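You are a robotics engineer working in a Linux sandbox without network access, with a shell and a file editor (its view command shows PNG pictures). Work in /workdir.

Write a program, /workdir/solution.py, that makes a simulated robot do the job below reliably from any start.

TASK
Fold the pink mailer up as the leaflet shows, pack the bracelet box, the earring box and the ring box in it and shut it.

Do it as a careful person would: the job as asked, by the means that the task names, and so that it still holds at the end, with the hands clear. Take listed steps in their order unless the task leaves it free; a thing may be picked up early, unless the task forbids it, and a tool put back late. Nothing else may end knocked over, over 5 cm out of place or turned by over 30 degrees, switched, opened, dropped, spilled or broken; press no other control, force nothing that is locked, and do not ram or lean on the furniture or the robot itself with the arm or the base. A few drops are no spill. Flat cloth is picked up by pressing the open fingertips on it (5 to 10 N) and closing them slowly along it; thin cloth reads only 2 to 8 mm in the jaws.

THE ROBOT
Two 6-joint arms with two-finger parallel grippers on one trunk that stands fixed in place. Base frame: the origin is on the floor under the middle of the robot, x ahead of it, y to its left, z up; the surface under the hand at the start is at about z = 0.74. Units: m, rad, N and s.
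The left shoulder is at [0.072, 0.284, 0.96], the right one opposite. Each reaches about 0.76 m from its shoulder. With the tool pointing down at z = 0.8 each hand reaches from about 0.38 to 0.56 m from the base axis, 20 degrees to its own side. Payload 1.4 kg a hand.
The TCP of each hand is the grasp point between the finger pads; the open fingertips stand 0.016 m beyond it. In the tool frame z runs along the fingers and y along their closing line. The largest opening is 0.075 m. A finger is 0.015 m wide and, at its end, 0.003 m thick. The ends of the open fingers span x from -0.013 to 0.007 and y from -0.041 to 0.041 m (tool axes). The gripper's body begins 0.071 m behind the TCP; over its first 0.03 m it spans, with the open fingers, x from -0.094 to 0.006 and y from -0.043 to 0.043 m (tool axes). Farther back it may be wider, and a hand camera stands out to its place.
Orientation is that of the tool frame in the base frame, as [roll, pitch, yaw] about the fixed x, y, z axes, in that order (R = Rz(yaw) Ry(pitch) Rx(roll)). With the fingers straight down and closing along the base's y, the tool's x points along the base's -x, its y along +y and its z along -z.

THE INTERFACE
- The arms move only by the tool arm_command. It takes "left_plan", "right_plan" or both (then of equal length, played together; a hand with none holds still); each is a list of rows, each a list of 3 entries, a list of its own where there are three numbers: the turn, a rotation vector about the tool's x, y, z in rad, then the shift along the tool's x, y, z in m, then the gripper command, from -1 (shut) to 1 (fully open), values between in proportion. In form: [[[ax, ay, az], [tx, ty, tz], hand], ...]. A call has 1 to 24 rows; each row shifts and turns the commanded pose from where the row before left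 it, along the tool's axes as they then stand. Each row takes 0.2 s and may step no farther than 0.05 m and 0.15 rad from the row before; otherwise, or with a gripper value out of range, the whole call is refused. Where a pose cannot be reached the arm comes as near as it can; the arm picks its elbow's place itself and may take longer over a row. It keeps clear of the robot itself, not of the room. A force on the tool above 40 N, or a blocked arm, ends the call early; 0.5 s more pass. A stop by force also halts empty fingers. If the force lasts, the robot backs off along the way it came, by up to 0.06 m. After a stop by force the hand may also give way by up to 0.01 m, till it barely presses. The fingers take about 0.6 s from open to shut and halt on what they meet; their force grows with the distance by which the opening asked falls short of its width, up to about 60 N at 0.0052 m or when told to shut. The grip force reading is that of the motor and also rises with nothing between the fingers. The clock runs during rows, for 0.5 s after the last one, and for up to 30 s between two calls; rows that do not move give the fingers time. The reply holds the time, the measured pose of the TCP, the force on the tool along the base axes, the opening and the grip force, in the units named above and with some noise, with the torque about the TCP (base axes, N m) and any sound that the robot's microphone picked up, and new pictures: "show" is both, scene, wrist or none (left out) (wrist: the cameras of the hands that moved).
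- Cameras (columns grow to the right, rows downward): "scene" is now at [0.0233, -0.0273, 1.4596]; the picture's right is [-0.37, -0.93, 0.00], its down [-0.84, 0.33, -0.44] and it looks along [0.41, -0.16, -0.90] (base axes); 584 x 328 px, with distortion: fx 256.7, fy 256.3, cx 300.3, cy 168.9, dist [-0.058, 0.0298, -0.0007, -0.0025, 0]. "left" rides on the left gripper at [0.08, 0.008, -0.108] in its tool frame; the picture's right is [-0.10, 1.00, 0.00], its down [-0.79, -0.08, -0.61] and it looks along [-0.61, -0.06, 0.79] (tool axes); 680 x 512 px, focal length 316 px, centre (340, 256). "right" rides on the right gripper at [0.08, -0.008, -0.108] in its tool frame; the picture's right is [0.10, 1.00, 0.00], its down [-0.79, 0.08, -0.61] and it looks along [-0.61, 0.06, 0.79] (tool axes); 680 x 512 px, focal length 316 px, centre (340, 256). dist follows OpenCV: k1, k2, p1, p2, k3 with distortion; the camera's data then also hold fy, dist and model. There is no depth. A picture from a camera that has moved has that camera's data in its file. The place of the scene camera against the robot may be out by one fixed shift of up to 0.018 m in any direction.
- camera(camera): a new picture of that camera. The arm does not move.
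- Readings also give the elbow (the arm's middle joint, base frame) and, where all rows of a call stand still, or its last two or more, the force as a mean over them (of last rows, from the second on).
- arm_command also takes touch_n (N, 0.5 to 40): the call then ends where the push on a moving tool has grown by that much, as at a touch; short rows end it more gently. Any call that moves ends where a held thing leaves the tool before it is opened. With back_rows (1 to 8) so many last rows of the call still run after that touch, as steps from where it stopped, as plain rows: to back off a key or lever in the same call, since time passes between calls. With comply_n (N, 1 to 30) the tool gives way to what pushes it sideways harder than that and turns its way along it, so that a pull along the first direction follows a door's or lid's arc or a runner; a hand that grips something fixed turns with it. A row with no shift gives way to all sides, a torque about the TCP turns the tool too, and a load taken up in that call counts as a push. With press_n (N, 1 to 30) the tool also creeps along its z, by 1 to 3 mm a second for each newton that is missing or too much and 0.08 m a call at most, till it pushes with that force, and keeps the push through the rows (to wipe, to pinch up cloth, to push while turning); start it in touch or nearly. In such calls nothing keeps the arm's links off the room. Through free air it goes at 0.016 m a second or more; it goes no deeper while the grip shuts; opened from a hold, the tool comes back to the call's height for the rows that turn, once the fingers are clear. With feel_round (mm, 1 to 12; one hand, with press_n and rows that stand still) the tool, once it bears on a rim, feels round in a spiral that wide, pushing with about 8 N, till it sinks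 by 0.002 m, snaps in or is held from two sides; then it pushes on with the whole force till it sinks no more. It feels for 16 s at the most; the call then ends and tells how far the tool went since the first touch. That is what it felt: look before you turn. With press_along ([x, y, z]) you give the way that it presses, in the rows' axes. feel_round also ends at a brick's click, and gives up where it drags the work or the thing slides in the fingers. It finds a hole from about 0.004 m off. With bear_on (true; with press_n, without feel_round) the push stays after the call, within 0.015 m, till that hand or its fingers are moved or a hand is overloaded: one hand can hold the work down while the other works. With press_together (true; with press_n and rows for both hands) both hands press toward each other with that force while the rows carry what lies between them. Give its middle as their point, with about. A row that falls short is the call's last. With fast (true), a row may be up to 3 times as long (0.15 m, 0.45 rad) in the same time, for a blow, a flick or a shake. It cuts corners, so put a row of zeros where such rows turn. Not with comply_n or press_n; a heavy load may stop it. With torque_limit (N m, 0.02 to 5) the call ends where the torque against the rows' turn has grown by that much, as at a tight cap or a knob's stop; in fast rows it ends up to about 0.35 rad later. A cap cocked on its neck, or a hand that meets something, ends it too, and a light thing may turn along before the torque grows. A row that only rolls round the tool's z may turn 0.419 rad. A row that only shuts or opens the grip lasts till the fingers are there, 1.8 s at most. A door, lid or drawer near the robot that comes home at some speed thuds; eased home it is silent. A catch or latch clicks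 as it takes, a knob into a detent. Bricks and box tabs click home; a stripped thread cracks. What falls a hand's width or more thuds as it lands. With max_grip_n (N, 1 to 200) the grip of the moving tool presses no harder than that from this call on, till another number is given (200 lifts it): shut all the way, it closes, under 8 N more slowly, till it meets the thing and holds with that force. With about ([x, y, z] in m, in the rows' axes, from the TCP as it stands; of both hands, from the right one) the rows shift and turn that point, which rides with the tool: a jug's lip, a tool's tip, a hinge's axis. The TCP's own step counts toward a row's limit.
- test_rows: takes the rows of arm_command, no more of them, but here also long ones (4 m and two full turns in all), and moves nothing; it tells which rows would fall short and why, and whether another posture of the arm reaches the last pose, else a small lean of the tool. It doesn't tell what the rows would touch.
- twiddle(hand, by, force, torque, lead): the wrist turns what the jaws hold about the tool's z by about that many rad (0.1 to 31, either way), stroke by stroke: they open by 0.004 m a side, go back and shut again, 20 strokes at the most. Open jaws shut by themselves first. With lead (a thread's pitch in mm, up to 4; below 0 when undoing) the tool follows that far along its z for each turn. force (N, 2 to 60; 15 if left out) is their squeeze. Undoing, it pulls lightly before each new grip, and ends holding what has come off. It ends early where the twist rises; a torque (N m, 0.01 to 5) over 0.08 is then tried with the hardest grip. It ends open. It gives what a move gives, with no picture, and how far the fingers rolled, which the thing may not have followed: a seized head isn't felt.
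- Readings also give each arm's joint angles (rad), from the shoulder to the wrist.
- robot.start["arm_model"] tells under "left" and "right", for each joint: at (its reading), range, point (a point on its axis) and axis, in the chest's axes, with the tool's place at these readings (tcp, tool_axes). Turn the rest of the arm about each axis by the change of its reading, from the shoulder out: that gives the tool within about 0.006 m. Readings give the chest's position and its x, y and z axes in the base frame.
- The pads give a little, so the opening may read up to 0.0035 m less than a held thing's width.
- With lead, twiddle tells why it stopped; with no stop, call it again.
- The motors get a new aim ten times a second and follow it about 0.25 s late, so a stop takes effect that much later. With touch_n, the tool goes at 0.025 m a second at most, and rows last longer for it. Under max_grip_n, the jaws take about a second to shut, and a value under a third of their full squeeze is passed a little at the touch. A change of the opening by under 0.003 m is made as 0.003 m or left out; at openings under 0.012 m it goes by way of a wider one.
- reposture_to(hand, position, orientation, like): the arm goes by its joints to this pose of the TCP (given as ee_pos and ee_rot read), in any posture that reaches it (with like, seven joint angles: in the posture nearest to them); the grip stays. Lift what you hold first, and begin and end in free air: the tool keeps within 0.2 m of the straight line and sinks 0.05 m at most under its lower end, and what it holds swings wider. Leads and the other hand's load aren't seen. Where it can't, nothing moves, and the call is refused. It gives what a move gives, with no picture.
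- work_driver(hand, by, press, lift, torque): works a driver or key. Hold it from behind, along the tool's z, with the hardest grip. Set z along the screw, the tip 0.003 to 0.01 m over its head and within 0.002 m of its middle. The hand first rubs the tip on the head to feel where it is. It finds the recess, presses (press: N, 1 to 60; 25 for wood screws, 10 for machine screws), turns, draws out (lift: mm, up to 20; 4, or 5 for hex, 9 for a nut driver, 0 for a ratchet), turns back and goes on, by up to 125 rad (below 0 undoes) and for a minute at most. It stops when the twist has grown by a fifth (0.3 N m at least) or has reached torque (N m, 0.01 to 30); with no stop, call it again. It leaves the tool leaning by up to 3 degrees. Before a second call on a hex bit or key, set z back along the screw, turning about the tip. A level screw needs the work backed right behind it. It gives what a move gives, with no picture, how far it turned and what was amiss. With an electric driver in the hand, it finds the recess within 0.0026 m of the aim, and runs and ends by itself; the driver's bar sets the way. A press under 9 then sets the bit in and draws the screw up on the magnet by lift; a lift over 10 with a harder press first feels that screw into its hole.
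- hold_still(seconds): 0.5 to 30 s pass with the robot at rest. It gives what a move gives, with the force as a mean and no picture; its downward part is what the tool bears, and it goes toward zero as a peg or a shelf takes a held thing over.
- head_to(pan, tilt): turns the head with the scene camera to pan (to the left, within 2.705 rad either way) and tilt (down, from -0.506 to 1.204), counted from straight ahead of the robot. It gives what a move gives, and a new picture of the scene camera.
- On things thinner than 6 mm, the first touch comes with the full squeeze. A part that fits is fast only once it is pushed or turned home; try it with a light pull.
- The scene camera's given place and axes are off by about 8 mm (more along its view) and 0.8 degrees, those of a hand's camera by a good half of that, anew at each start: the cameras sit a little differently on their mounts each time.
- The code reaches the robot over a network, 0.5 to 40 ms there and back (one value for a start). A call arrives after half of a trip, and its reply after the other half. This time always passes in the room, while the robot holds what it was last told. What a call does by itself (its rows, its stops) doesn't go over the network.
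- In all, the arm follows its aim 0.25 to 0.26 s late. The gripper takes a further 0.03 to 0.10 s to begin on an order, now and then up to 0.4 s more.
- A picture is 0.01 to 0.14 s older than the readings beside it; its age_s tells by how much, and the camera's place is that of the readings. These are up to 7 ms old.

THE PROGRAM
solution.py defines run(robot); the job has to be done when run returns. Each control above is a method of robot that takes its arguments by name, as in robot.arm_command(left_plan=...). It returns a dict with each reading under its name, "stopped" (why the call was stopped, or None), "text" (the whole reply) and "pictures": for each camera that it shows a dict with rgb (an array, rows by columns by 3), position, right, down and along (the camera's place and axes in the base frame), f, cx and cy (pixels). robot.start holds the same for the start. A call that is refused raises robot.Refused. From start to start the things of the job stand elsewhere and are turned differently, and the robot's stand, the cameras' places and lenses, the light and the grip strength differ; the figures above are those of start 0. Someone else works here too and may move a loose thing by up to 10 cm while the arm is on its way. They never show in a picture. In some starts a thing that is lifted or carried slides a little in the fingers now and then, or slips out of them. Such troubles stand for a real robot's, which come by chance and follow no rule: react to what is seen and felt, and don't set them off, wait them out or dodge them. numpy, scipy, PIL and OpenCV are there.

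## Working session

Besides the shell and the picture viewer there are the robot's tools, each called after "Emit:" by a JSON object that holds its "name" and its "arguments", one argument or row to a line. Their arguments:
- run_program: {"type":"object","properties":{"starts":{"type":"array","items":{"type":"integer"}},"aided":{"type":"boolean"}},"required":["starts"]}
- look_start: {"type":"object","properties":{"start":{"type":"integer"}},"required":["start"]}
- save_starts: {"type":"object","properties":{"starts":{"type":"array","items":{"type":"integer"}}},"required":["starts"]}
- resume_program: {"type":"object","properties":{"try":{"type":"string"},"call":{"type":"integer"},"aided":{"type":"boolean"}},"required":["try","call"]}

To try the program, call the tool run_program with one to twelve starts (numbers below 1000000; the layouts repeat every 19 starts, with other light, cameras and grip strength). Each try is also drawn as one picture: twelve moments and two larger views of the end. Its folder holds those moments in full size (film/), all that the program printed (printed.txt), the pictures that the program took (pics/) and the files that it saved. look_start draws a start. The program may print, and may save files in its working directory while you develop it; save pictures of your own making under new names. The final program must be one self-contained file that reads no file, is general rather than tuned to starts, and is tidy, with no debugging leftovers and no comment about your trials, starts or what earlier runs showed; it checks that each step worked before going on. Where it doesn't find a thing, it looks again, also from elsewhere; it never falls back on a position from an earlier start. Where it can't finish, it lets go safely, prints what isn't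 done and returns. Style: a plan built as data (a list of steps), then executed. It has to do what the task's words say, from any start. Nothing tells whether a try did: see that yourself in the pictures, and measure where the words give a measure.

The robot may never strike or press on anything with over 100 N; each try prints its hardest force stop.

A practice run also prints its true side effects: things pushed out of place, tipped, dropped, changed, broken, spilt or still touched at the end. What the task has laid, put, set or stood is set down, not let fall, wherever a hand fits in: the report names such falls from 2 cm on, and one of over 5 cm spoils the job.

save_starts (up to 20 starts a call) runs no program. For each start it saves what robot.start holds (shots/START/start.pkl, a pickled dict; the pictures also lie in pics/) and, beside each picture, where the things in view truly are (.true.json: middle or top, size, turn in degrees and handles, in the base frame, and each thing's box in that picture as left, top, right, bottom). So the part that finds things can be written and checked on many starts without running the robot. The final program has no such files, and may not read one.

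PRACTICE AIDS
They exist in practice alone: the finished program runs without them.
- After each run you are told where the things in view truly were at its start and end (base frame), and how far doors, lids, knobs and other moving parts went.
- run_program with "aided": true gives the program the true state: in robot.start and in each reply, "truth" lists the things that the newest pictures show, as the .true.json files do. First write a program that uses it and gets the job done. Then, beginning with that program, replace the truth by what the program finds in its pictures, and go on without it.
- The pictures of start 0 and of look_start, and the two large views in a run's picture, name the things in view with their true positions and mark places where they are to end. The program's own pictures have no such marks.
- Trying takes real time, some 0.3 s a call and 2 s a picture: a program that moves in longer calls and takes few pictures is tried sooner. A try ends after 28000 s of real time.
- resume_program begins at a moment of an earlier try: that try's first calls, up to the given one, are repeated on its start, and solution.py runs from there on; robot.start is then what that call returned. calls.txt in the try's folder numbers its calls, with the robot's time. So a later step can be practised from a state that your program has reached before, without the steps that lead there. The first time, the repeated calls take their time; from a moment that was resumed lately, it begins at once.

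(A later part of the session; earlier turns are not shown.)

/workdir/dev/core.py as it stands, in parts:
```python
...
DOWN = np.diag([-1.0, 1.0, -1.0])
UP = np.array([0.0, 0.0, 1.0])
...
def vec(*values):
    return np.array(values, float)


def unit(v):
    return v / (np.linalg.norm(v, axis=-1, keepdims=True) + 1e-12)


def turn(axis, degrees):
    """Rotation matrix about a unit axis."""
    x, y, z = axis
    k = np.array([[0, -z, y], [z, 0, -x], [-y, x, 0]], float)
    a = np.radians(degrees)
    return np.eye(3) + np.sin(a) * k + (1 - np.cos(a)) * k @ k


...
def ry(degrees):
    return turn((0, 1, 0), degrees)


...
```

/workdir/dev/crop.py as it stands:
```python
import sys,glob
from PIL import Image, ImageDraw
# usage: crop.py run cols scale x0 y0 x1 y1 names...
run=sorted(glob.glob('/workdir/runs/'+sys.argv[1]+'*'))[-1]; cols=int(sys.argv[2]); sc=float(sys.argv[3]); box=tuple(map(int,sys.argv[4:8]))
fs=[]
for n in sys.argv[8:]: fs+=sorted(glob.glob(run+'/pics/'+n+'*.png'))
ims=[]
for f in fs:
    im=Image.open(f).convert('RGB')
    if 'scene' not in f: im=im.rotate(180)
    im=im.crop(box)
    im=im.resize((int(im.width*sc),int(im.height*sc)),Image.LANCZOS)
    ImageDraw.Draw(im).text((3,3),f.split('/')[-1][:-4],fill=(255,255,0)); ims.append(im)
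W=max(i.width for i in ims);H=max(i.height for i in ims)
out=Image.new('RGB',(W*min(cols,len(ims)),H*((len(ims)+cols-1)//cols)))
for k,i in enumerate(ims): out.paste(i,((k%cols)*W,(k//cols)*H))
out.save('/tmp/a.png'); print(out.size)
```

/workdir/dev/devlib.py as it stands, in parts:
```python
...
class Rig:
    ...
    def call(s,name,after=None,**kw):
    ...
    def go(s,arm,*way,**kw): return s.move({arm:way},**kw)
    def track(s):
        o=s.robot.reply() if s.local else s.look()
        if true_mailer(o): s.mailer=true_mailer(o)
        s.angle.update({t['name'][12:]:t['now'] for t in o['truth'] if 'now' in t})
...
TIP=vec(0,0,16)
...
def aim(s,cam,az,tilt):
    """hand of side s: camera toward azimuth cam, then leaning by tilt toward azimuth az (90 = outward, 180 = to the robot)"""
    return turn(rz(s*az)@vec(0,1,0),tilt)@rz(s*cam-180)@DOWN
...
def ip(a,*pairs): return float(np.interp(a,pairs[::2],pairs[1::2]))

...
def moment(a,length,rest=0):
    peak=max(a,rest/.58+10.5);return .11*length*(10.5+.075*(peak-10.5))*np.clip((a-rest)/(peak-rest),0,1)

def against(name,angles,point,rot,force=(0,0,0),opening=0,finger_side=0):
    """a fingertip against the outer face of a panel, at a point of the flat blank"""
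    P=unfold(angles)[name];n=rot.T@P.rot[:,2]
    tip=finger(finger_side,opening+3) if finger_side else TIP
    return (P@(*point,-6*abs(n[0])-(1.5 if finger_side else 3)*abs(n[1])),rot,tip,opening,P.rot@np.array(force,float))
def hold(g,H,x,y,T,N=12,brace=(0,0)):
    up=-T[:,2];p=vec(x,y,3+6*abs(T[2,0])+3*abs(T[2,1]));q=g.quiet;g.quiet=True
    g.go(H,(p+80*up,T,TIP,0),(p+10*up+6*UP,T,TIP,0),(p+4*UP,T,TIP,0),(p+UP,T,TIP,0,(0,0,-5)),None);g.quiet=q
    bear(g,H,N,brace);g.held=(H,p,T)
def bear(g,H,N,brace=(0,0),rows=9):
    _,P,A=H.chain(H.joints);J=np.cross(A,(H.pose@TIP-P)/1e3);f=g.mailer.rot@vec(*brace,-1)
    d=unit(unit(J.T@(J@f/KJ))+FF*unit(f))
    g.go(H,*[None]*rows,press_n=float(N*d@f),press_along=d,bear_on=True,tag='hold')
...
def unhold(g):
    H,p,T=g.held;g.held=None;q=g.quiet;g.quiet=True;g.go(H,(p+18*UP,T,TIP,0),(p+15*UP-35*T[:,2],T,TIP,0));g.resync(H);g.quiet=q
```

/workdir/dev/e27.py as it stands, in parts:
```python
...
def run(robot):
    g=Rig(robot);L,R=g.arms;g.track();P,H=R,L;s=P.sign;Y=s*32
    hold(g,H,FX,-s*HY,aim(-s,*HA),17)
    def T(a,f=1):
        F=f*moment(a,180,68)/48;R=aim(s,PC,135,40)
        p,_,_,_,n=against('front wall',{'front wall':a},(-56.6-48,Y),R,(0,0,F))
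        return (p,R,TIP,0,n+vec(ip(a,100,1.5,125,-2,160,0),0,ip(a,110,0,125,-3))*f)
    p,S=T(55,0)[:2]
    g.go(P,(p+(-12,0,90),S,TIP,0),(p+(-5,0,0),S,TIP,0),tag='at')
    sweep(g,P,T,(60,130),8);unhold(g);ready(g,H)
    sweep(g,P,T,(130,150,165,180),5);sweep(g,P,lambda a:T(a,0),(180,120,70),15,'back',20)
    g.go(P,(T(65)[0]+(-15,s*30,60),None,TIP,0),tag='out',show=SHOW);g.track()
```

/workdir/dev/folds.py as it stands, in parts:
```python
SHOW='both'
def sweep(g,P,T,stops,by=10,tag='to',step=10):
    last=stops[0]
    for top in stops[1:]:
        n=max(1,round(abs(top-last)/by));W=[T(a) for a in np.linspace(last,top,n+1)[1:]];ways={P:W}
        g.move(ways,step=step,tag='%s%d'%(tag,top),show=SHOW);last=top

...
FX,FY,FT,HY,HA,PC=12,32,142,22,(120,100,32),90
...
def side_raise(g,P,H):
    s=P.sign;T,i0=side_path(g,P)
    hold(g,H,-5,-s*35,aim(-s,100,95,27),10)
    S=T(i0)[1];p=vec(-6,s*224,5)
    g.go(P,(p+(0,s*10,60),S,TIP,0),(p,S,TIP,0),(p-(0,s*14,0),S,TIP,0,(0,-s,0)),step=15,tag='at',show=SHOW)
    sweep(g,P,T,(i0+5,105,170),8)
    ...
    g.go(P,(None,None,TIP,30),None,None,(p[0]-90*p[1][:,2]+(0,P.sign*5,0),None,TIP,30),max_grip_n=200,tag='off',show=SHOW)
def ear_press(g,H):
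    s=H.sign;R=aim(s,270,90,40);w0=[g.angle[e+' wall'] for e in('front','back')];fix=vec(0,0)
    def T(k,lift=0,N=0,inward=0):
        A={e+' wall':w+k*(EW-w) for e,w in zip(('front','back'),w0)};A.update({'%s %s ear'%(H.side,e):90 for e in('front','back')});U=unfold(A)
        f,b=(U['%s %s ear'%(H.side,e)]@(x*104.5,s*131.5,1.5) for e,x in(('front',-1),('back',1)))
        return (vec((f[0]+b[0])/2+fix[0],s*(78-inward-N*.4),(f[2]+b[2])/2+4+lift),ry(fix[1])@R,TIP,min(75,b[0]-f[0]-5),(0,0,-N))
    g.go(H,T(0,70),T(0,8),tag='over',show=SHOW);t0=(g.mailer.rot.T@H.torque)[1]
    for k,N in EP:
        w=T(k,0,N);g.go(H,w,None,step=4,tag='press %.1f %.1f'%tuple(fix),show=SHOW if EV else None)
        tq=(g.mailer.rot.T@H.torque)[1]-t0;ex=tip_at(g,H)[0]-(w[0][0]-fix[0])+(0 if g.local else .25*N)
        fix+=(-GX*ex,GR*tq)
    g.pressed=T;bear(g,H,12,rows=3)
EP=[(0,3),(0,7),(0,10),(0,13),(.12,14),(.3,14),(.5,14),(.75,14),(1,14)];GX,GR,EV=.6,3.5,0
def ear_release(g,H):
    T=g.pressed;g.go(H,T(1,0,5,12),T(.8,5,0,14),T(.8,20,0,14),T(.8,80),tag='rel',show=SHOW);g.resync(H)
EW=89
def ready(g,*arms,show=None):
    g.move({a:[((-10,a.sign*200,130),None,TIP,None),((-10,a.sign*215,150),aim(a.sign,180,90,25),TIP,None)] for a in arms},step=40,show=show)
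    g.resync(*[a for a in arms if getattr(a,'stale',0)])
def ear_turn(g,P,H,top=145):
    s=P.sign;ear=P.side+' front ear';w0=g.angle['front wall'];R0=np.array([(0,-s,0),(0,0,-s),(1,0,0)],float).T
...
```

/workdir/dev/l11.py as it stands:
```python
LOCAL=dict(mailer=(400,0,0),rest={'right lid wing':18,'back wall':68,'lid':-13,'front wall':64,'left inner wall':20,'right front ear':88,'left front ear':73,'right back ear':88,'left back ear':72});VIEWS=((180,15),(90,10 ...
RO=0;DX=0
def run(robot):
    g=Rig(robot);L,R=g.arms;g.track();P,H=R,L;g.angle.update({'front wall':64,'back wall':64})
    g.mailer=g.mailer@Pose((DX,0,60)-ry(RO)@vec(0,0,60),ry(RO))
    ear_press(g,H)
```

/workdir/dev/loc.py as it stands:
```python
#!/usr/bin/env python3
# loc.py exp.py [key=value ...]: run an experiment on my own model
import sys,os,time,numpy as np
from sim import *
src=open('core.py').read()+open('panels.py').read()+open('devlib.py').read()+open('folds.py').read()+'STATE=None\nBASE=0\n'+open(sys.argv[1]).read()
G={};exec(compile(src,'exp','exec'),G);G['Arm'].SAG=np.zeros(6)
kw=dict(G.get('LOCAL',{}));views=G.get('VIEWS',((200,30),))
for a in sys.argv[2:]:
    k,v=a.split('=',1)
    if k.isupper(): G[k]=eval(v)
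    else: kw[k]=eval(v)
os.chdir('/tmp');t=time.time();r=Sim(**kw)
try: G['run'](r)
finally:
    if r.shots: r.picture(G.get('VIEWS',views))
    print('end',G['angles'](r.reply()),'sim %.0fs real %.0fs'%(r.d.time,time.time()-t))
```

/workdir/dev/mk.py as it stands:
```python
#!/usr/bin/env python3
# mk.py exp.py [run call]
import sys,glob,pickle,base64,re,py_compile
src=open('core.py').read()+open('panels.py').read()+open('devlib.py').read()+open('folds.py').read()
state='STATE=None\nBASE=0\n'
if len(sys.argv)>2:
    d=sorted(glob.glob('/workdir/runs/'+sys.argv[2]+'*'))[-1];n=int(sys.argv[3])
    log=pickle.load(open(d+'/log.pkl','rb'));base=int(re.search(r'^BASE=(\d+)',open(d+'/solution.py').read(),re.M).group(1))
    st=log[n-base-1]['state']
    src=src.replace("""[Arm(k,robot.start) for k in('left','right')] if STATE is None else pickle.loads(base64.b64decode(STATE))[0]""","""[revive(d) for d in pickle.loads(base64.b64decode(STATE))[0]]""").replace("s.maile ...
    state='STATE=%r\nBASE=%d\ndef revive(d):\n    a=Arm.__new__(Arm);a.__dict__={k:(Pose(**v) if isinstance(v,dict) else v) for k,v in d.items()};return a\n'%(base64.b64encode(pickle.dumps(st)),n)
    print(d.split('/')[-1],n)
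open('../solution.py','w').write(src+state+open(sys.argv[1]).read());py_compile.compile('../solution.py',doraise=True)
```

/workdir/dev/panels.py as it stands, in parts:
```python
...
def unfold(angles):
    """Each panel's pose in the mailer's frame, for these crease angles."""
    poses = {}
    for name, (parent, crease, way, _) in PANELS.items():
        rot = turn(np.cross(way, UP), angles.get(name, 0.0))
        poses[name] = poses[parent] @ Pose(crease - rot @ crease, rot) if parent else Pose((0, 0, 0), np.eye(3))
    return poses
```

```bash
cd /workdir/dev; python3 - <<'E'
s=open('folds.py').read()
old=s[s.index("def ear_press"):s.index("def ear_release")]
new='''def ear_press(g,H):
    s=H.sign;R=aim(s,270,90,40);w0=[g.angle[e+' wall'] for e in('front','back')]
    def T(k,lift=0,N=0,inward=0,over=0):
        A={e+' wall':w+k*(EW-w) for e,w in zip(('front','back'),w0)};A.update({'%s %s ear'%(H.side,e):90 for e in('front','back')});U=unfold(A)
        f,b=(U['%s %s ear'%(H.side,e)]@(x*104.5,s*131.5,1.5) for e,x in(('front',-1),('back',1)))
        return (vec((f[0]+b[0])/2+(0 if g.local else XB*N),s*(78-inward-N*.4),(f[2]+b[2])/2+4+lift),R,TIP,min(75,b[0]-f[0]-5)-over,(0,0,-N))
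    g.go(H,T(0,70),T(0,8),tag='over',show=SHOW)
    g.go(H,T(0),T(0,0,13),None,step=4,tag='load',show=SHOW)
    g.go(H,*[T(k,0,13) for k in(.15,.3,.5,.75,1)],step=4,tag='press',show=SHOW)
    g.go(H,T(1,0,13,over=6),T(1,0,13,over=OVER),step=4,tag='over',show=SHOW)
    g.pressed=T;bear(g,H,12,rows=3)
XB,OVER=.35,12
def side_fold(g,P,top=12):
    s=P.sign;n=P.side
    def T(a):
        A={n+' outer wall':90,n+' wall top':top,n+' inner wall':a-90-top};lean=ip(a,150,25,200,22,240,4,270,0);R=turn((1,0,0),-s*lean)@ry(-22)@DOWN
        at=lambda w:against(n+' inner wall',A,(-6,s*(161+44)),R,(0,0,2),w,-s)
        return at(min(75,(96.3+ip(a,170,16,200,3)-abs(at(0)[0][1]))/np.cos(np.radians(lean))-3))
    sweep(g,P,T,(174,205,236),6,step=5);return T(236)
'''
open('folds.py','w').write(s.replace(old,new))
E
cat > e28.py <<'E'
LOCAL=dict(mailer=(400,0,0),rest={'right lid wing':18,'back wall':68,'lid':-13,'front wall':68,'right inner wall':20,'left inner wall':20,'right front ear':74,'left front ear':74,'right back ear':73,'left back ear':74});VIEWS=((180,5),)
def run(robot):
    global SHOW
    g=Rig(robot);L,R=g.arms;g.angle={'back wall':66,'lid':-13,'front wall':68};g.track();P,H=R,L;s=P.sign
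    g.quiet=True;SHOW=None;side_raise(g,P,H);unhold(g);g.quiet=False;g.track();SHOW='both';ear_press(g,H);side_fold(g,P)
    Q=ry(-22)@DOWN;p=vec(-6,s*88,24)
    for F,D in((10,0),(25,0),(25,12),(25,22),(55,22)):
        if g.go(P,(p,Q,TIP,0,(0,0,-D)),None,None,None,max_grip_n=F,tag='sq%d %d'%(F,D),show=SHOW)['stopped']: break
E
sed -i 's/{2.09 if n.endswith(.inner wall.) else 3}/3/; s/ex=.*exclude body1="{d} outer wall" body2="{d} inner wall"\/>/ex=""+"".join(f'"'"'/' sim.py; grep -n 'ex=' sim.py | cut -c1-200; ./loc.py e28.py | ./f2 200; ./mk.py e28.py 044 238
```

```text
24:            meshes.append(f'<mesh name="{name}" vertex="{S(v/1e3)}"/>');s.shapes[name]=(v,ConvexHull(v).simplices,col)
51:        ex=""+"".join(f'<exclude body1="base" body2="{d} inner wall"/>' for d in('left','right'))
10 over l(2,77,76) e(-1,-1,1) F(-1,0,1) w75 Rbe=90 Rfe=89 Ri=70 Ro=90 Rt=10 b=60 f=65 Rp0~riw:4 Rp1~riw:0 rbe~rwt:1 rfe~rwt:1
11 load l(2,79,61) e(-1,7,-6) F(-1,3,13) w75 Rbe=90 Rfe=89 Ri=70 Ro=90 Rt=9 b=60 f=65 Rp0~riw:3 rbe~rwt:1 rfe~rwt:1
12 press l(1,79,50) e(1,6,-4) F(-1,3,17) w26 Rbe=90 Rfe=90 Ri=70 Ro=90 Rt=9 b=86 f=84 Rp0~riw:3 rbe~rwt:0 rfe~rwt:2
13 over l(0,81,45) e(0,8,-9) F(1,1,12) w14 Rbe=90 Rfe=90 Ri=70 Ro=90 Rt=9 b=89 f=89 Rp0~riw:3 rlw~rwt:0
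14 hold l(0,81,45) e(0,8,-9) F(0,2,14) w14 Rbe=90 Rfe=90 Ri=70 Ro=90 Rt=9 b=89 f=89 Rp0~riw:3 
15 to205 r(-5,-50,57) e(1,0,3) F(-4,-2,5) w49 Rbe=89 Rfe=89 Ri=102 Ro=90 Rt=10 b=89 f=89 Rp0~riw:4 rlw~rwt:4
16 to236 r(-4,-63,38) e(2,1,4) F(-3,-2,6) w33 Rbe=89 Rfe=89 Ri=130 Ro=88 Rt=11 b=90 f=89 Rm0~row:3 Rp0~riw:5 rbe~riw:3 rfe~riw:2 riw~rlw:3 rlw~rwt:3
17 sq10 0 r(-3,-87,30) e(3,1,6) F(-4,-2,8) w15 Rbe=90 Rfe=90 Ri=135 Ro=91 Rt=33 b=90 f=89 Rm0~row:10 Rp0~riw:10 rbe~riw:17 0 rfe~riw:15 rfe~row:8 rlw~rwt:2
18 sq25 0 r(-3,-90,28) e(3,-2,4) F(-2,-2,7) w9 Rbe=90 Rfe=90 Ri=124 Ro=91 Rt=55 b=90 f=89 Rm0~row:17 Rm1~row:11 Rp0~riw:29 Rp1~riw:12 rbe~riw:57 rbe~row:40 rfe~riw:47 rfe~row:44
19 sq25 12 r(-3,-90,27) e(3,-2,3) F(-1,-2,17) w9 Rbe=90 Rfe=90 Ri=123 Ro=91 Rt=56 b=89 f=89 Rm0~row:9 Rm1~row:9 Rm2~row:3 Rp0~riw:20 Rp1~riw:12 rbe~riw:18 8 rfe~riw:12 2
20 sq25 22 r(-3,-90,26) e(3,-2,2) F(0,-1,24) w9 Rbe=90 Rfe=90 Ri=122 Ro=91 Rt=57 b=90 f=89 Rm0~row:12 Rm1~row:10 Rm2~row:6 Rp0~riw:20 Rp1~riw:13 rbe~riw:14 7 rfe~riw:11 1
21 sq55 22 r(-4,-90,25) e(2,-2,1) F(1,-1,23) w8 Rbe=90 Rfe=90 Ri=124 Ro=91 Rt=56 b=90 f=90 Rm0~row:27 Rm1~row:21 Rm2~row:13 Rp0~riw:28 Rp1~riw:20 Rp2~riw:9 rbe~riw:17 6 rfe~riw:16 2
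end Rbe=90 Rfe=90 Ri=124 Ro=91 Rt=56 b=90 f=90 sim 44s real 9s
044_start13 238
```

Emit:
{"name": "resume_program", "arguments": {
  "try": "044_start13",
  "call": 238,
  "aided": true
}}

```text
start 13: the program ran to its end; ended at 487 s after 21 calls; force stops 1, the hardest at 40 N; side effects: order box right side is still touched; order box right inner is still touched; order box left front ear is still touched; picture: runs/048_start13/film.png
truly, at the start (base frame, m): pink mailer middle [0.421, 0.005, 0.741], turned -97.0 degrees; bracelet box middle [0.419, -0.299, 0.749], turned 132.0 degrees; pink mailer inside top [0.425, 0.005, 0.743], turned -97.0 degrees; earring box middle [0.318, -0.262, 0.749], turned -94.0 degrees; ring box middle [0.395, 0.36, 0.75], turned -80.0 degrees; pink mailer left front ear middle [0.35, 0.129, 0.741], turned to -0.0 degrees (shut 90.0, open 0.0); pink mailer right wall top middle [0.403, -0.152, 0.741], turned to 0.0 degrees (shut 90.0, open 0.0); pink mailer right inner wall middle [0.399, -0.185, 0.741], turned to 0.0 degrees (shut 90.0, open 0.0); pink mailer right outer wall middle [0.407, -0.118, 0.741], turned to -0.0 degrees (shut 90.0, open 0.0); pink mailer right front ear middle [0.323, -0.099, 0.741], turned to -0.0 degrees (shut 90.0, open 0.0); pink mailer front wall middle [0.335, 0.015, 0.741], turned to 0.0 degrees (shut 90.0, open 0.0); pink mailer left outer wall middle [0.436, 0.128, 0.741], turned to -0.0 degrees (shut 90.0, open 0.0); pink mailer left wall top middle [0.44, 0.162, 0.741], turned to 0.0 degrees (shut 90.0, open 0.0); pink mailer right back ear middle [0.493, -0.119, 0.741], turned to 0.0 degrees (shut 90.0, open 0.0); pink mailer left inner wall middle [0.444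, 0.195, 0.741], turned to 0.0 degrees (shut 90.0, open 0.0); pink mailer left back ear middle [0.52, 0.109, 0.741], turned to 0.0 degrees (shut 90.0, open 0.0)
truly, at the end (base frame, m): pink mailer middle [0.408, -0.012, 0.741], turned -83.0 degrees; bracelet box middle [0.419, -0.299, 0.749], turned 132.0 degrees; pink mailer inside top [0.412, -0.011, 0.743], turned -83.0 degrees; earring box middle [0.319, -0.278, 0.749], turned -103.0 degrees; ring box middle [0.395, 0.36, 0.75], turned -80.0 degrees; pink mailer right inner wall middle [0.417, -0.084, 0.784], turned to 113.6 degrees (shut 90.0, open 0.0); pink mailer right outer wall middle [0.42, -0.105, 0.772], turned to 89.6 degrees (shut 90.0, open 0.0); pink mailer right wall top middle [0.42, -0.103, 0.806], turned to 32.3 degrees (shut 90.0, open 0.0); pink mailer right front ear middle [0.386, -0.105, 0.772], turned to 89.5 degrees (shut 90.0, open 0.0); pink mailer left front ear middle [0.363, 0.076, 0.772], turned to 82.2 degrees (shut 90.0, open 0.0); pink mailer left back ear middle [0.438, 0.091, 0.776], turned to 71.5 degrees (shut 90.0, open 0.0); pink mailer left outer wall middle [0.392, 0.111, 0.742], turned to 0.1 degrees (shut 90.0, open 0.0); pink mailer front wall middle [0.35, -0.019, 0.772], turned to 86.1 degrees (shut 90.0, open 0.0); pink mailer left wall top middle [0.388, 0.145, 0.742], turned to 0.9 degrees (shut 90.0, open 0.0); pink mailer back wall middle [0.473, -0.003, 0.771], turned to 73.2 degrees (shut 90.0, open 0.0); pink mailer left lid wing middle [0.496, 0.105, 0.848], turned to 0.2 degrees (shut 90.0, open 0.0)
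truly, parts that move: pink mailer left front ear turns from 90 (shut) to 0 (open) degrees: -0 at the start, -0 to 82.2 on the way, 82.2 at the end; pink mailer right wall top turns from 90 (shut) to 0 (open) degrees: 0 at the start, 0 to 32.3 on the way, 32.3 at the end; pink mailer right inner wall turns from 90 (shut) to 0 (open) degrees: 0 at the start, 0 to 120.1 on the way, 113.6 at the end; pink mailer right outer wall turns from 90 (shut) to 0 (open) degrees: -0 at the start, -0 to 89.9 on the way, 89.6 at the end; pink mailer right front ear turns from 90 (shut) to 0 (open) degrees: -0 at the start, -0 to 89.6 on the way, 89.5 at the end; pink mailer front wall turns from 90 (shut) to 0 (open) degrees: 0 at the start, 0 to 92.5 on the way, 86.1 at the end; pink mailer left outer wall turns from 90 (shut) to 0 (open) degrees: -0 at the start, -0 to 0.2 on the way, 0.1 at the end; pink mailer left wall top turns from 90 (shut) to 0 (open) degrees: 0 at the start, 0 to 1 on the way, 0.9 at the end
239 look Lbe=72 Lfe=73 Li=20 Rbe=71 Rfe=73 Ri=20 Rw=19 M408,-15,742 5 t0
247 look Lbe=72 Lfe=73 Rbe=89 Rfe=89 Ri=67 Ro=90 Rt=13 b=64 f=64 M408,-15,741 5 t0
249 over l(0,79,75) e(-1,1,0) F(-4,1,2) w74 Lbe=72 Lfe=73 Rbe=89 Rfe=89 Ri=68 Ro=90 Rt=13 f=64 M408,-15,741 5 t0  
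250 load l(-6,79,59) e(-11,6,-8) F(-4,4,16) w74 Lbe=75 Lfe=76 Li=20 Rbe=89 Rfe=89 Ri=68 Ro=90 Rt=12 f=62 M408,-15,741 5 t0  
251 press l(-5,79,45) e(-10,6,-9) F(1,1,14) w26 Lbe=72 Lfe=76 Li=20 Rbe=89 Rfe=90 Ri=70 Ro=90 Rt=12 f=92 M406,-15,741 7 t0  
252 over l(-5,79,43) e(-10,6,-12) F(3,1,10) w15 Lbe=72 Lfe=76 Li=20 Rbe=89 Rfe=90 Ri=70 Ro=90 Rt=11 f=92 M406,-15,741 7 t0  
253 hold l(-5,79,42) e(-10,6,-12) F(0,1,14) w15   
254 to205 r(-8,-51,54) e(-2,-1,-1) F(-5,-1,3) w50 Lbe=72 Lfe=77 Li=20 Rfe=89 Ri=103 Ro=87 Rt=12 b=72 f=92 M406,-15,741 7 t0  
255 to236 r(-7,-61,40) e(-1,3,5) F(-5,-2,14) w33 Lbe=72 Lfe=79 Li=20 Rfe=90 Ri=120 Ro=90 Rt=15 b=72 f=92 M406,-15,741 7 t0  
256 sq10 0 r(-6,-79,33) e(0,9,9) F(-3,-1,24) w33 Lbe=72 Lfe=79 Li=20 Rfe=90 Ri=116 Ro=90 Rt=24 b=72 f=92 M406,-15,741 7 t0  
257 sq25 0 r(-6,-80,33) e(0,8,9) F(-4,0,22) w33 Lbe=72 Lfe=79 Li=20 Rfe=90 Ri=115 Ro=90 Rt=26 b=72 f=92 M406,-15,741 7 t0  
258 sq25 12 r(-11,-83,25) e(-5,5,1) F(-5,-2,31) w31 Lbe=72 Lfe=79 Li=20 Rfe=90 Ri=114 Ro=90 Rt=29 b=73 f=92 M406,-15,741 7 t0  
259 sq25 22 r(-3,-77,29) e(3,11,5) F(-3,-2,16) w31 Lbe=72 Lfe=82 Rfe=89 Ri=114 Ro=90 Rt=32 b=73 f=86 M408,-12,741 7 t0 stopped in row 4 (right hand): the force on the tool passed its limit at 40 N (the readings are from after the stop); the commande
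```

```bash
cd /workdir/dev; ls ../runs/048*/pics | grep left.png; python3 crop.py 048 2 2.0 120 130 460 380 304_left 305_left 306_left 307_left
```

```text
304_left.png
305_left.png
306_left.png
307_left.png
(1360, 1000)
```

View /tmp/a.png

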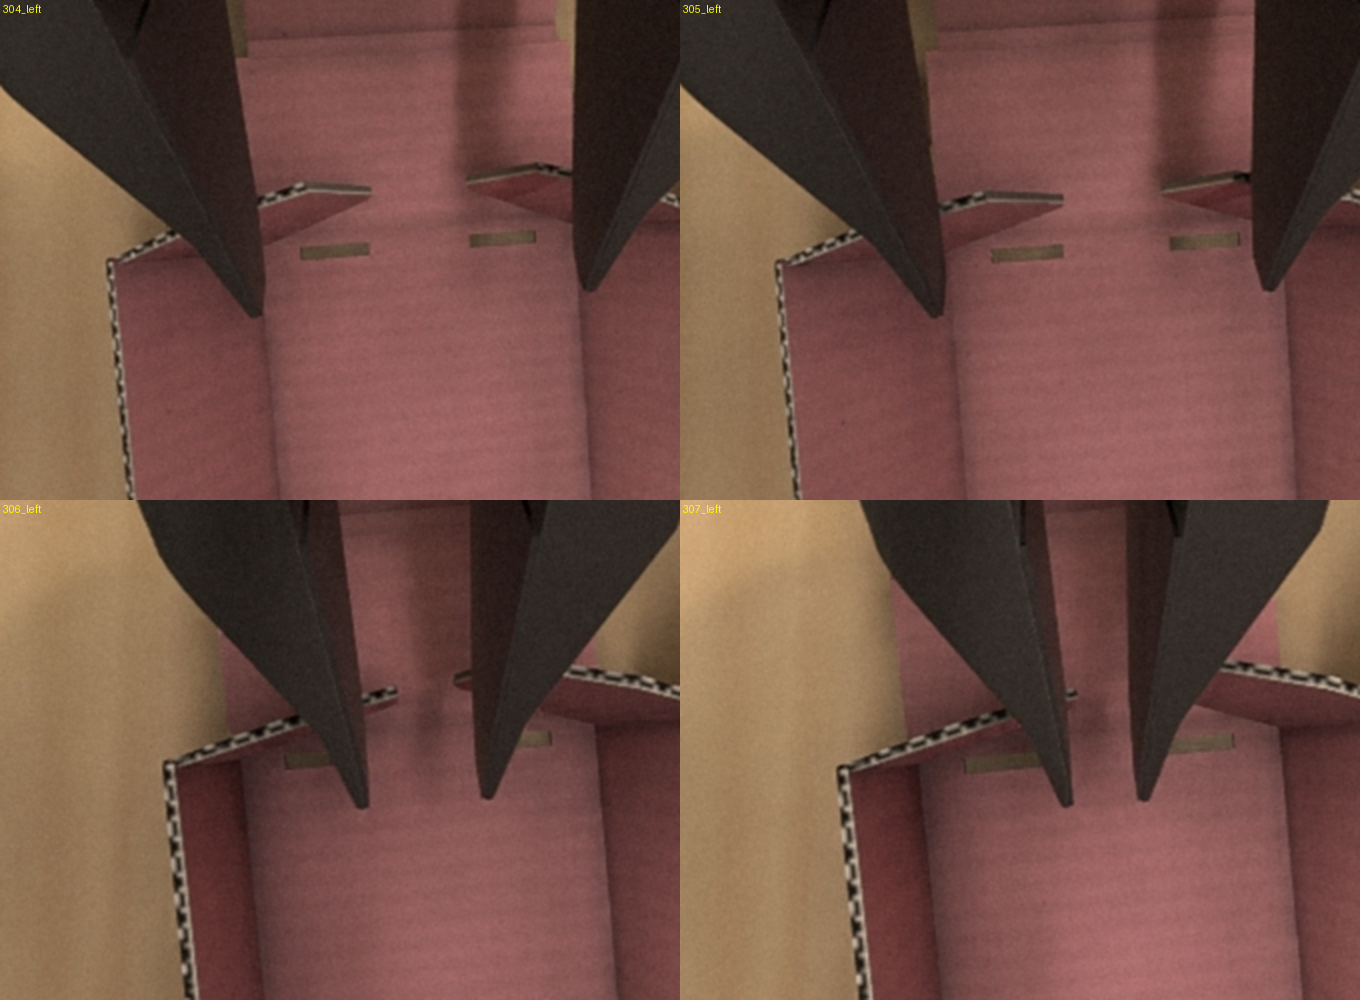

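```bash
cd /workdir/dev; python3 - <<'E'
s=open('folds.py').read()
old=s[s.index("def ear_press"):s.index("XB,OVER=")]
new='''def ear_press(g,H):
    s=H.sign;R=aim(s,270,90,40);f0,b0=[g.angle[e+' wall'] for e in('front','back')]
    def T(wf,wb,lift=0,N=0,inward=0,over=0,air=0):
        f,b=(unfold({e+' wall':w,'%s %s ear'%(H.side,e):77})['%s %s ear'%(H.side,e)]@(x*105.3,s*130.1,1.5)*(1,0,1) for e,x,w in(('front',-1,wf),('back',1,wb)))
        d=b-f-air*UP;w=min(75,np.linalg.norm(d)-4);d=unit(d);mid=b-d*(w+4)/2
        return (mid+(0 if g.local else XB*N,s*(78-inward-N*.4),4+lift),ry(-np.degrees(np.arcsin(d[2])))@R,TIP,w-over,(0,0,-N))
    g.go(H,T(f0,b0,70,air=12),T(f0,b0,8,air=12),tag='over',show=SHOW)
    g.go(H,T(f0,b0,air=12),T(f0,b0,0,8,air=12),None,step=4,tag='load',show=SHOW)
    g.go(H,T(f0,72,0,8,air=10),T(f0,80,0,8,air=6),step=3,tag='back',show=SHOW)
    g.go(H,T(f0,80,0,14,air=-1),None,step=3,tag='land',show=SHOW)
    g.go(H,T(72,81,0,14),T(80,83,0,14),T(89,89,0,14),step=3,tag='both',show=SHOW)
    g.go(H,T(89,89,0,14,over=OVER),None,step=4,tag='over',show=SHOW)
    g.pressed=T;bear(g,H,12,rows=3)
'''
s=s.replace(old,new).replace("XB,OVER=.35,12","XB,OVER=.35,8")
s=s.replace("g.go(H,T(1,0,5,12),T(.8,5,0,14),T(.8,20,0,14),T(.8,80),tag='rel'","g.go(H,T(89,89,0,5,12),T(85,85,5,0,14),T(85,85,20,0,14),T(85,85,80),tag='rel'")
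open('folds.py','w').write(s)
E
./loc.py l11.py | ./flt 200;for a in "RO=3 DX=0" "RO=-3 DX=0" "RO=0 DX=-8" "RO=0 DX=8" "RO=3 DX=-6" "RO=-3 DX=-6" "RO=3 DX=6" "RO=-3 DX=6"; do echo -n "$a: "; ./loc.py l11.py $a | tail -1 | sed 's/L.e=[0-9]* //g; s/R.*Rw=1. //'; done; ./mk.py e28.py 044 238
```

```text
1 over l(3,78,81) e(0,0,1) F(0,0,1) w75 Lbe=72 Lfe=73 Li=20 Rbe=88 Rfe=88 Rw=18 b=64 f=64 lid=-13 M400,0,740 -0 t0 
2 load l(4,80,67) e(0,5,-5) F(0,2,7) w75 Lbe=73 Lfe=73 Li=20 Rbe=88 Rfe=88 Rw=18 b=63 f=64 lid=-13 M400,-0,740 0 t0 Lm1~lbe:8
3 back l(-9,80,62) e(-1,5,-4) F(-2,2,9) w66 Lbe=74 Lfe=73 Li=20 Rbe=88 Rfe=88 Rw=18 b=80 f=64 lid=-13 M400,-0,740 0 t0 Lm1~lbe:8
4 land l(-14,78,57) e(-6,6,-6) F(2,3,14) w65 Lbe=74 Lfe=75 Li=20 Rbe=88 Rfe=88 Rw=18 b=85 f=65 lid=-11 M400,-0,740 0 t0 Lm1~lbe:10 Lp1~lfe:12
5 both l(1,78,50) e(1,6,-5) F(2,1,14) w32 Lbe=73 Lfe=74 Li=20 Rbe=88 Rfe=88 Rw=18 b=63 f=93 lid=-10 M400,-0,740 -0 t0 Lm1~lbe:6 Lp1~lfe:14 base~rfe:3 lfe~low:1
6 over l(-1,79,48) e(-1,6,-7) F(0,1,14) w24 Lbe=73 Lfe=73 Li=20 Rbe=88 Rfe=88 Rw=18 b=62 f=93 lid=-10 M400,-0,740 -0 t0 Lp1~lfe:14 base~rfe:3 lfe~low:1
7 hold l(0,79,48) e(0,7,-7) F(0,1,14) w24 Lbe=73 Lfe=72 Li=20 Rbe=88 Rfe=88 Rw=18 b=62 f=93 lid=-9 M400,-0,740 -0 t0 Lp1~lfe:10 base~rfe:3
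end Lbe=73 Lfe=72 Li=20 Rbe=88 Rfe=88 Rw=18 b=62 f=93 lid=-9 M400,-0,740 -0 t0 sim 11s real 3s
RO=3 DX=0: end Li=20 b=62 f=93 lid=-9 M400,-1,740 -0 t0 sim 11s real 3s
RO=-3 DX=0: end Li=20 b=85 f=92 lid=-11 M400,-0,740 0 t0 sim 11s real 3s
RO=0 DX=-8: end Li=20 b=61 f=93 lid=-10 M400,-0,740 -0 t0 sim 11s real 4s
RO=0 DX=8: end Li=20 b=92 f=64 lid=-11 M401,-0,740 0 t0 sim 11s real 3s
RO=3 DX=-6: end Li=20 b=62 f=93 lid=-9 M400,-0,740 -0 t0 sim 11s real 4s
RO=-3 DX=-6: end Li=20 b=61 f=93 lid=-10 M400,-0,740 -0 t0 sim 11s real 3s
RO=3 DX=6: end Li=20 b=93 f=64 lid=-11 M401,-0,740 0 t0 sim 11s real 4s
RO=-3 DX=6: end Li=20 b=92 f=83 lid=-11 M400,-0,740 0 t0 sim 11s real 3s
044_start13 238
```

```bash
cd /workdir/dev; python3 - <<'E'
s=open('folds.py').read()
old=s[s.index("def ear_press"):s.index("XB,OVER=")]
new='''def ear_press(g,H):
    s=H.sign;R=aim(s,270,90,40);f0,b0=[g.angle[e+' wall'] for e in('front','back')]
    def T(wf,wb,lift=0,N=0,inward=0,over=0,air=0,pull=0):
        f,b=(unfold({e+' wall':w,'%s %s ear'%(H.side,e):77})['%s %s ear'%(H.side,e)]@(*p,1.5)*(1,0,1) for e,p,w in(('front',(-105.3,s*130.1),wf),('back',(113.3,s*(89.8+ED)),wb)))
        d=b-f;d[0]=min(d[0],81);d[2]-=air;w=min(75,np.linalg.norm(d)-6);d=unit(d);mid=b-d*(w+6)/2
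        return (mid+(0 if g.local else XB*N,s*(78-inward-N*.4),4+lift),ry(-np.degrees(np.arcsin(d[2])))@R,TIP,w-over,(-pull,0,-N))
    g.go(H,T(f0,b0,70,air=10),T(f0,b0,8,air=10),tag='over',show=SHOW)
    g.go(H,T(f0,b0,air=10),T(f0,b0,0,10,air=10),None,step=4,tag='load',show=SHOW)
    g.go(H,T(f0,70,0,11,air=10,pull=2),T(f0,80,0,11,air=9,pull=2),T(f0,89,0,11,air=8,pull=PULL),None,step=4,tag='back',show=SHOW)
    g.go(H,T(f0,89,0,16,air=-1),None,step=3,tag='land',show=SHOW)
    g.go(H,T(72,89,0,16),T(80,89,0,16),T(89,89,0,16),T(89,89,0,16,over=OVER),None,step=3,tag='front',show=SHOW)
    g.pressed=T;bear(g,H,14,rows=3)
ED,PULL=20,2
'''
s=s.replace(old,new).replace("XB,OVER=.35,8","XB,OVER=.2,3")
open('folds.py','w').write(s)
E
./loc.py l11.py | ./flt 200;for a in "RO=3 DX=0" "RO=-3 DX=0" "RO=0 DX=-8" "RO=0 DX=8" "RO=3 DX=-6" "RO=-3 DX=-6" "RO=3 DX=6" "RO=-3 DX=6"; do echo -n "$a: "; ./loc.py l11.py $a | tail -1 | sed 's/L.e=[0-9]* //g; s/R.*Rw=1. //'; done; ./mk.py e28.py 044 238
```

```text
1 over l(23,78,79) e(0,0,0) F(0,0,1) w75 Lbe=72 Lfe=73 Li=20 Rbe=88 Rfe=88 Rw=18 b=64 f=64 lid=-13 M400,0,740 -0 t0 
2 load l(29,81,65) e(5,7,-6) F(-1,2,8) w75 Lbe=70 Lfe=73 Li=20 Rbe=88 Rfe=88 Rw=18 b=59 f=64 lid=-13 M400,-0,740 0 t0 Lm0~lbe:7
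3 back l(-7,77,63) e(-5,4,-6) F(3,1,9) w75 Lbe=78 Lfe=73 Li=20 Rbe=88 Rfe=88 Rw=18 b=92 f=64 lid=-13 M400,-0,740 0 t0 Lm0~lbe:10 Lm2~llw:0 base~rbe:1
4 land l(-6,77,59) e(-4,5,-5) F(3,2,15) w75 Lbe=74 Lfe=74 Li=20 Rbe=88 Rfe=88 Rw=18 b=92 f=64 lid=-13 M400,-0,740 0 t0 Lm0~lbe:13 Lp1~lfe:8 base~rbe:1
5 front l(12,78,53) e(2,6,-5) F(3,2,14) w48 Lbe=68 Lfe=72 Li=20 Rbe=88 Rfe=88 Rw=18 b=88 f=86 lid=-11 M400,-0,740 0 t0 Lm0~lbe:10 Lm1~lbe:14 Lp1~lfe:10
6 hold l(12,78,53) e(2,6,-6) F(2,2,16) w48 Lbe=67 Lfe=72 Li=20 Rbe=88 Rfe=88 Rw=18 b=88 f=86 lid=-11 M400,-0,740 0 t0 Lm1~lbe:12 Lp1~lfe:6
end Lbe=67 Lfe=72 Li=20 Rbe=88 Rfe=88 Rw=18 b=88 f=86 lid=-11 M400,-0,740 0 t0 sim 13s real 3s
RO=3 DX=0: end Li=20 b=92 f=64 lid=-12 M400,-0,740 0 t0 sim 13s real 3s
RO=-3 DX=0: end Li=20 b=84 f=84 lid=-11 M400,-0,740 0 t0 sim 13s real 3s
RO=0 DX=-8: end Li=20 b=58 f=92 lid=-9 M400,-1,740 -0 t0 sim 13s real 3s
RO=0 DX=8: end Li=20 b=88 f=63 lid=-12 M400,-0,740 0 t0 sim 13s real 3s
RO=3 DX=-6: end Li=20 b=88 f=88 lid=-11 M400,-0,740 0 t0 sim 13s real 3s
RO=-3 DX=-6: end Li=20 b=60 f=93 lid=-10 M400,-0,740 -0 t0 sim 13s real 3s
RO=3 DX=6: end Li=20 b=92 f=63 lid=-11 M400,-0,740 0 t0 sim 13s real 4s
RO=-3 DX=6: end Li=20 b=90 f=63 lid=-12 M400,-0,740 0 t0 sim 13s real 3s
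044_start13 238
```

```bash
cd /workdir/dev; for a in "RO=3 DX=0" "RO=0 DX=-8" "RO=0 DX=8"; do echo "$a: "; ./loc.py l11.py $a | sed 's/Li=.*Rw=1. //; s/lid=.* t0//' | head -5|tail -4; done
```

```text
RO=3 DX=0: 
2 load l(31,80,67) e(7,6,-3) F(-1,2,9) w75 Lbe=69 Lfe=73 b=58 f=64   Lm0~lbe:8
3 back l(-6,76,64) e(-4,3,-4) F(3,1,9) w75 Lbe=78 Lfe=73 b=92 f=64   Lm0~lbe:11 Lm2~llw:1 base~rbe:1
4 land l(-6,75,59) e(-4,3,-5) F(1,2,14) w75 Lbe=81 Lfe=73 b=92 f=63   Lm0~lbe:15 Lm1~lbe:5 Lm2~llw:1 base~rbe:1 lbe~low:1
5 front l(8,75,53) e(-2,3,-5) F(1,1,14) w48 Lbe=75 Lfe=72 b=92 f=64   Lm0~lbe:10 Lm1~lbe:16 Lp1~lfe:8 base~rbe:2 lbe~low:2
RO=0 DX=-8: 
2 load l(30,80,66) e(6,6,-5) F(-1,2,9) w75 Lbe=69 Lfe=73 b=59 f=64   Lm0~lbe:8 Lm1~lbe:2
3 back l(-7,78,61) e(-5,4,-8) F(4,1,7) w75 Lbe=76 Lfe=73 b=92 f=64   Lm0~lbe:6 Lm1~lbe:11 base~rbe:2
4 land l(-6,78,58) e(-3,6,-6) F(3,2,15) w75 Lbe=72 Lfe=76 b=86 f=63   Lm1~lbe:12 Lp1~lfe:15 base~rbe:1
5 front l(14,77,55) e(4,5,-3) F(4,1,15) w48 Lbe=71 Lfe=75 b=58 f=93   Lm1~lbe:5 Lp1~lfe:17 base~rfe:4 lfe~low:2
RO=0 DX=8: 
2 load l(29,82,62) e(5,8,-8) F(-1,1,8) w75 Lbe=68 Lfe=73 b=58 f=64   Lm0~lbe:6
3 back l(2,78,65) e(4,5,-4) F(5,2,9) w75 Lbe=78 Lfe=73 b=83 f=64   Lm0~lbe:10
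4 land l(6,78,59) e(9,6,-5) F(4,2,13) w75 Lbe=75 Lfe=73 b=79 f=64   Lm0~lbe:13
5 front l(11,76,54) e(1,4,-5) F(1,1,14) w48 Lbe=73 Lfe=73 b=88 f=63   Lm0~lbe:15 Lm1~lbe:6
```

```bash
cd /workdir/dev; sed -i 's/(130,150,165,180),5/(130,142,150,158,166),4/; s/(180,120,70)/(166,120,70)/' e27.py; ./mk.py e27.py 041 189
```

```text
041_start13 189
```

Emit:
{"name": "resume_program", "arguments": {
  "try": "041_start13",
  "call": 189,
  "aided": true
}}

```text
start 13: the program ran to its end; ended at 372 s after 16 calls; force stops 0; side effects: none; picture: runs/049_start13/film.png
truly, at the start (base frame, m): pink mailer middle [0.421, 0.005, 0.741], turned -97.0 degrees; bracelet box middle [0.419, -0.299, 0.749], turned 132.0 degrees; pink mailer inside top [0.425, 0.005, 0.743], turned -97.0 degrees; earring box middle [0.318, -0.262, 0.749], turned -94.0 degrees; ring box middle [0.395, 0.36, 0.75], turned -80.0 degrees; pink mailer left front ear middle [0.35, 0.129, 0.741], turned to -0.0 degrees (shut 90.0, open 0.0); pink mailer right wall top middle [0.403, -0.152, 0.741], turned to 0.0 degrees (shut 90.0, open 0.0); pink mailer right inner wall middle [0.399, -0.185, 0.741], turned to 0.0 degrees (shut 90.0, open 0.0); pink mailer right outer wall middle [0.407, -0.118, 0.741], turned to -0.0 degrees (shut 90.0, open 0.0); pink mailer right front ear middle [0.323, -0.099, 0.741], turned to -0.0 degrees (shut 90.0, open 0.0); pink mailer front wall middle [0.335, 0.015, 0.741], turned to 0.0 degrees (shut 90.0, open 0.0); pink mailer left outer wall middle [0.436, 0.128, 0.741], turned to -0.0 degrees (shut 90.0, open 0.0); pink mailer left wall top middle [0.44, 0.162, 0.741], turned to 0.0 degrees (shut 90.0, open 0.0); pink mailer right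 back ear middle [0.493, -0.119, 0.741], turned to 0.0 degrees (shut 90.0, open 0.0); pink mailer left inner wall middle [0.444, 0.195, 0.741], turned to 0.0 degrees (shut 90.0, open 0.0); pink mailer left back ear middle [0.52, 0.109, 0.741], turned to 0.0 degrees (shut 90.0, open 0.0)
truly, at the end (base frame, m): pink mailer middle [0.45, -0.008, 0.741], turned -83.0 degrees; bracelet box middle [0.419, -0.299, 0.749], turned 132.0 degrees; pink mailer inside top [0.454, -0.008, 0.743], turned -83.0 degrees; earring box middle [0.319, -0.278, 0.749], turned -103.0 degrees; ring box middle [0.395, 0.36, 0.75], turned -80.0 degrees; pink mailer right front ear middle [0.402, -0.13, 0.77], turned to -0.1 degrees (shut 90.0, open 0.0); pink mailer front wall middle [0.388, -0.016, 0.771], turned to 78.7 degrees (shut 90.0, open 0.0); pink mailer left inner wall middle [0.428, 0.18, 0.753], turned to 19.5 degrees (shut 90.0, open 0.0); pink mailer left front ear middle [0.375, 0.098, 0.77], turned to -0.1 degrees (shut 90.0, open 0.0); pink mailer left wall top middle [0.432, 0.148, 0.742], turned to 0.9 degrees (shut 90.0, open 0.0); pink mailer right outer wall middle [0.465, -0.131, 0.742], turned to 0.5 degrees (shut 90.0, open 0.0); pink mailer left outer wall middle [0.436, 0.115, 0.742], turned to 0.3 degrees (shut 90.0, open 0.0); pink mailer left lid wing middle [0.551, 0.109, 0.842], turned to 0.3 degrees (shut 90.0, open 0.0); pink mailer left back ear middle [0.505, 0.114, 0.768], turned to -0.6 degrees (shut 90.0, open 0.0); pink mailer right wall top middle [0.469, -0.165, 0.742], turned to 0.7 degrees (shut 90.0, open 0.0); pink mailer right inner wall middle [0.472, -0.196, 0.753], turned to 20.1 degrees (shut 90.0, open 0.0)
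truly, parts that move: pink mailer left front ear turns from 90 (shut) to 0 (open) degrees: -0 at the start, -6 to -0 on the way, -0.1 at the end; pink mailer right wall top turns from 90 (shut) to 0 (open) degrees: 0 at the start, 0 to 0.9 on the way, 0.7 at the end; pink mailer right inner wall turns from 90 (shut) to 0 (open) degrees: 0 at the start, 0 to 20.3 on the way, 20.1 at the end; pink mailer right outer wall turns from 90 (shut) to 0 (open) degrees: -0 at the start, -0 to 0.5 on the way, 0.5 at the end; pink mailer right front ear turns from 90 (shut) to 0 (open) degrees: -0 at the start, -6 to -0 on the way, -0.1 at the end; pink mailer front wall turns from 90 (shut) to 0 (open) degrees: 0 at the start, 0 to 139.9 on the way, 78.7 at the end; pink mailer left outer wall turns from 90 (shut) to 0 (open) degrees: -0 at the start, -0 to 0.3 on the way, 0.3 at the end; pink mailer left wall top turns from 90 (shut) to 0 (open) degrees: 0 at the start, 0 to 1.1 on the way, 0.9 at the end
190 look Li=20 Ri=20 Rw=19 M408,-15,741 5 t0
192 hold l(7,27,2) e(-5,5,-5) F(2,4,20) w0   
193 at r(-94,-32,39) e(0,0,2) F(0,1,4) w0   
194 to130 r(-31,-37,37) e(-1,-5,-4) F(-4,-3,5) w0 b=67 f=130 lid=-13 M408,-15,741 5 t0  
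197  l(-10,215,151) e(0,0,1) F(-5,0,-2) w0   
198 to142 r(-25,-38,30) e(-3,-6,-4) F(-5,1,10) w0 Lfe=-3 Li=20 Rfe=-3 Ri=20 Rw=19 b=66 f=138 lid=-13 M413,-14,741 5 t0  
199 to150 r(-17,-36,28) e(0,-4,-1) F(-3,0,12) w0 Lfe=-6 Li=20 Rfe=-6 Ri=20 Rw=19 b=66 f=140 lid=-13 M420,-12,741 4 t0  
200 to158 r(-27,-45,9) e(-14,-13,-14) F(-1,-1,2) w0 Li=20 Ri=20 b=66 f=83 M450,-9,741 7 t0  
201 to166 r(-32,-49,2) e(-21,-17,-16) F(-9,-3,17) w0 Li=20 Ri=20 b=66 f=79 M450,-9,741 7 t0  
202 back120 r(-36,-30,45) e(1,2,-1) F(3,2,-3) w0 Li=20 Ri=20 b=66 f=79 M450,-8,741 7 t0  
203 back70 r(-78,-32,44) e(0,0,-1) F(4,2,-3) w0 Li=20 Ri=20 b=66 f=79 M450,-8,741 7 t0  
204 out r(-96,-60,103) e(0,2,0) F(3,4,-2) w0 Li=20 Ri=20 f=79 M450,-8,741 7 t0  
205 look Li=20 Ri=20 f=79 M450,-8,741 7 t0
```

```bash
cd /workdir/dev; cat > e29.py <<'E'
LOCAL=dict(mailer=(400,0,0),rest={'right lid wing':18,'back wall':68,'lid':-13,'front wall':68,'right inner wall':20,'left inner wall':20});VIEWS=((250,15),)
def run(robot):
    g=Rig(robot);L,R=g.arms;g.track();P,H=R,L;s=P.sign;Y=s*32
    hold(g,H,FX,-s*HY,aim(-s,*HA),17)
    def T(a,f=1):
        F=f*moment(a,180,68)/48;R=aim(s,PC,135,40)
        p,_,_,_,n=against('front wall',{'front wall':a},(-56.6-48,Y),R,(0,0,F))
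        return (p,R,TIP,0,n+vec(ip(a,100,1.5,125,0),0,0)*f)
    p,S=T(55,0)[:2]
    g.go(P,(p+(-12,0,90),S,TIP,0),(p+(-5,0,0),S,TIP,0),tag='at')
    for wait in (0,0,0,10,30,60):
        g.go(P,*[T(a) for a in(70,90,110,125,136)],step=12,tag='fold',show='scene')
        for _ in range(0,wait,30): g.call('hold_still',seconds=min(30,wait))
        g.go(P,*[T(a,0) for a in(125,110,95,80,62)],step=12,tag='wait %d'%wait,show='scene')
E
./mk.py e29.py 041 189
```

```text
041_start13 189
```

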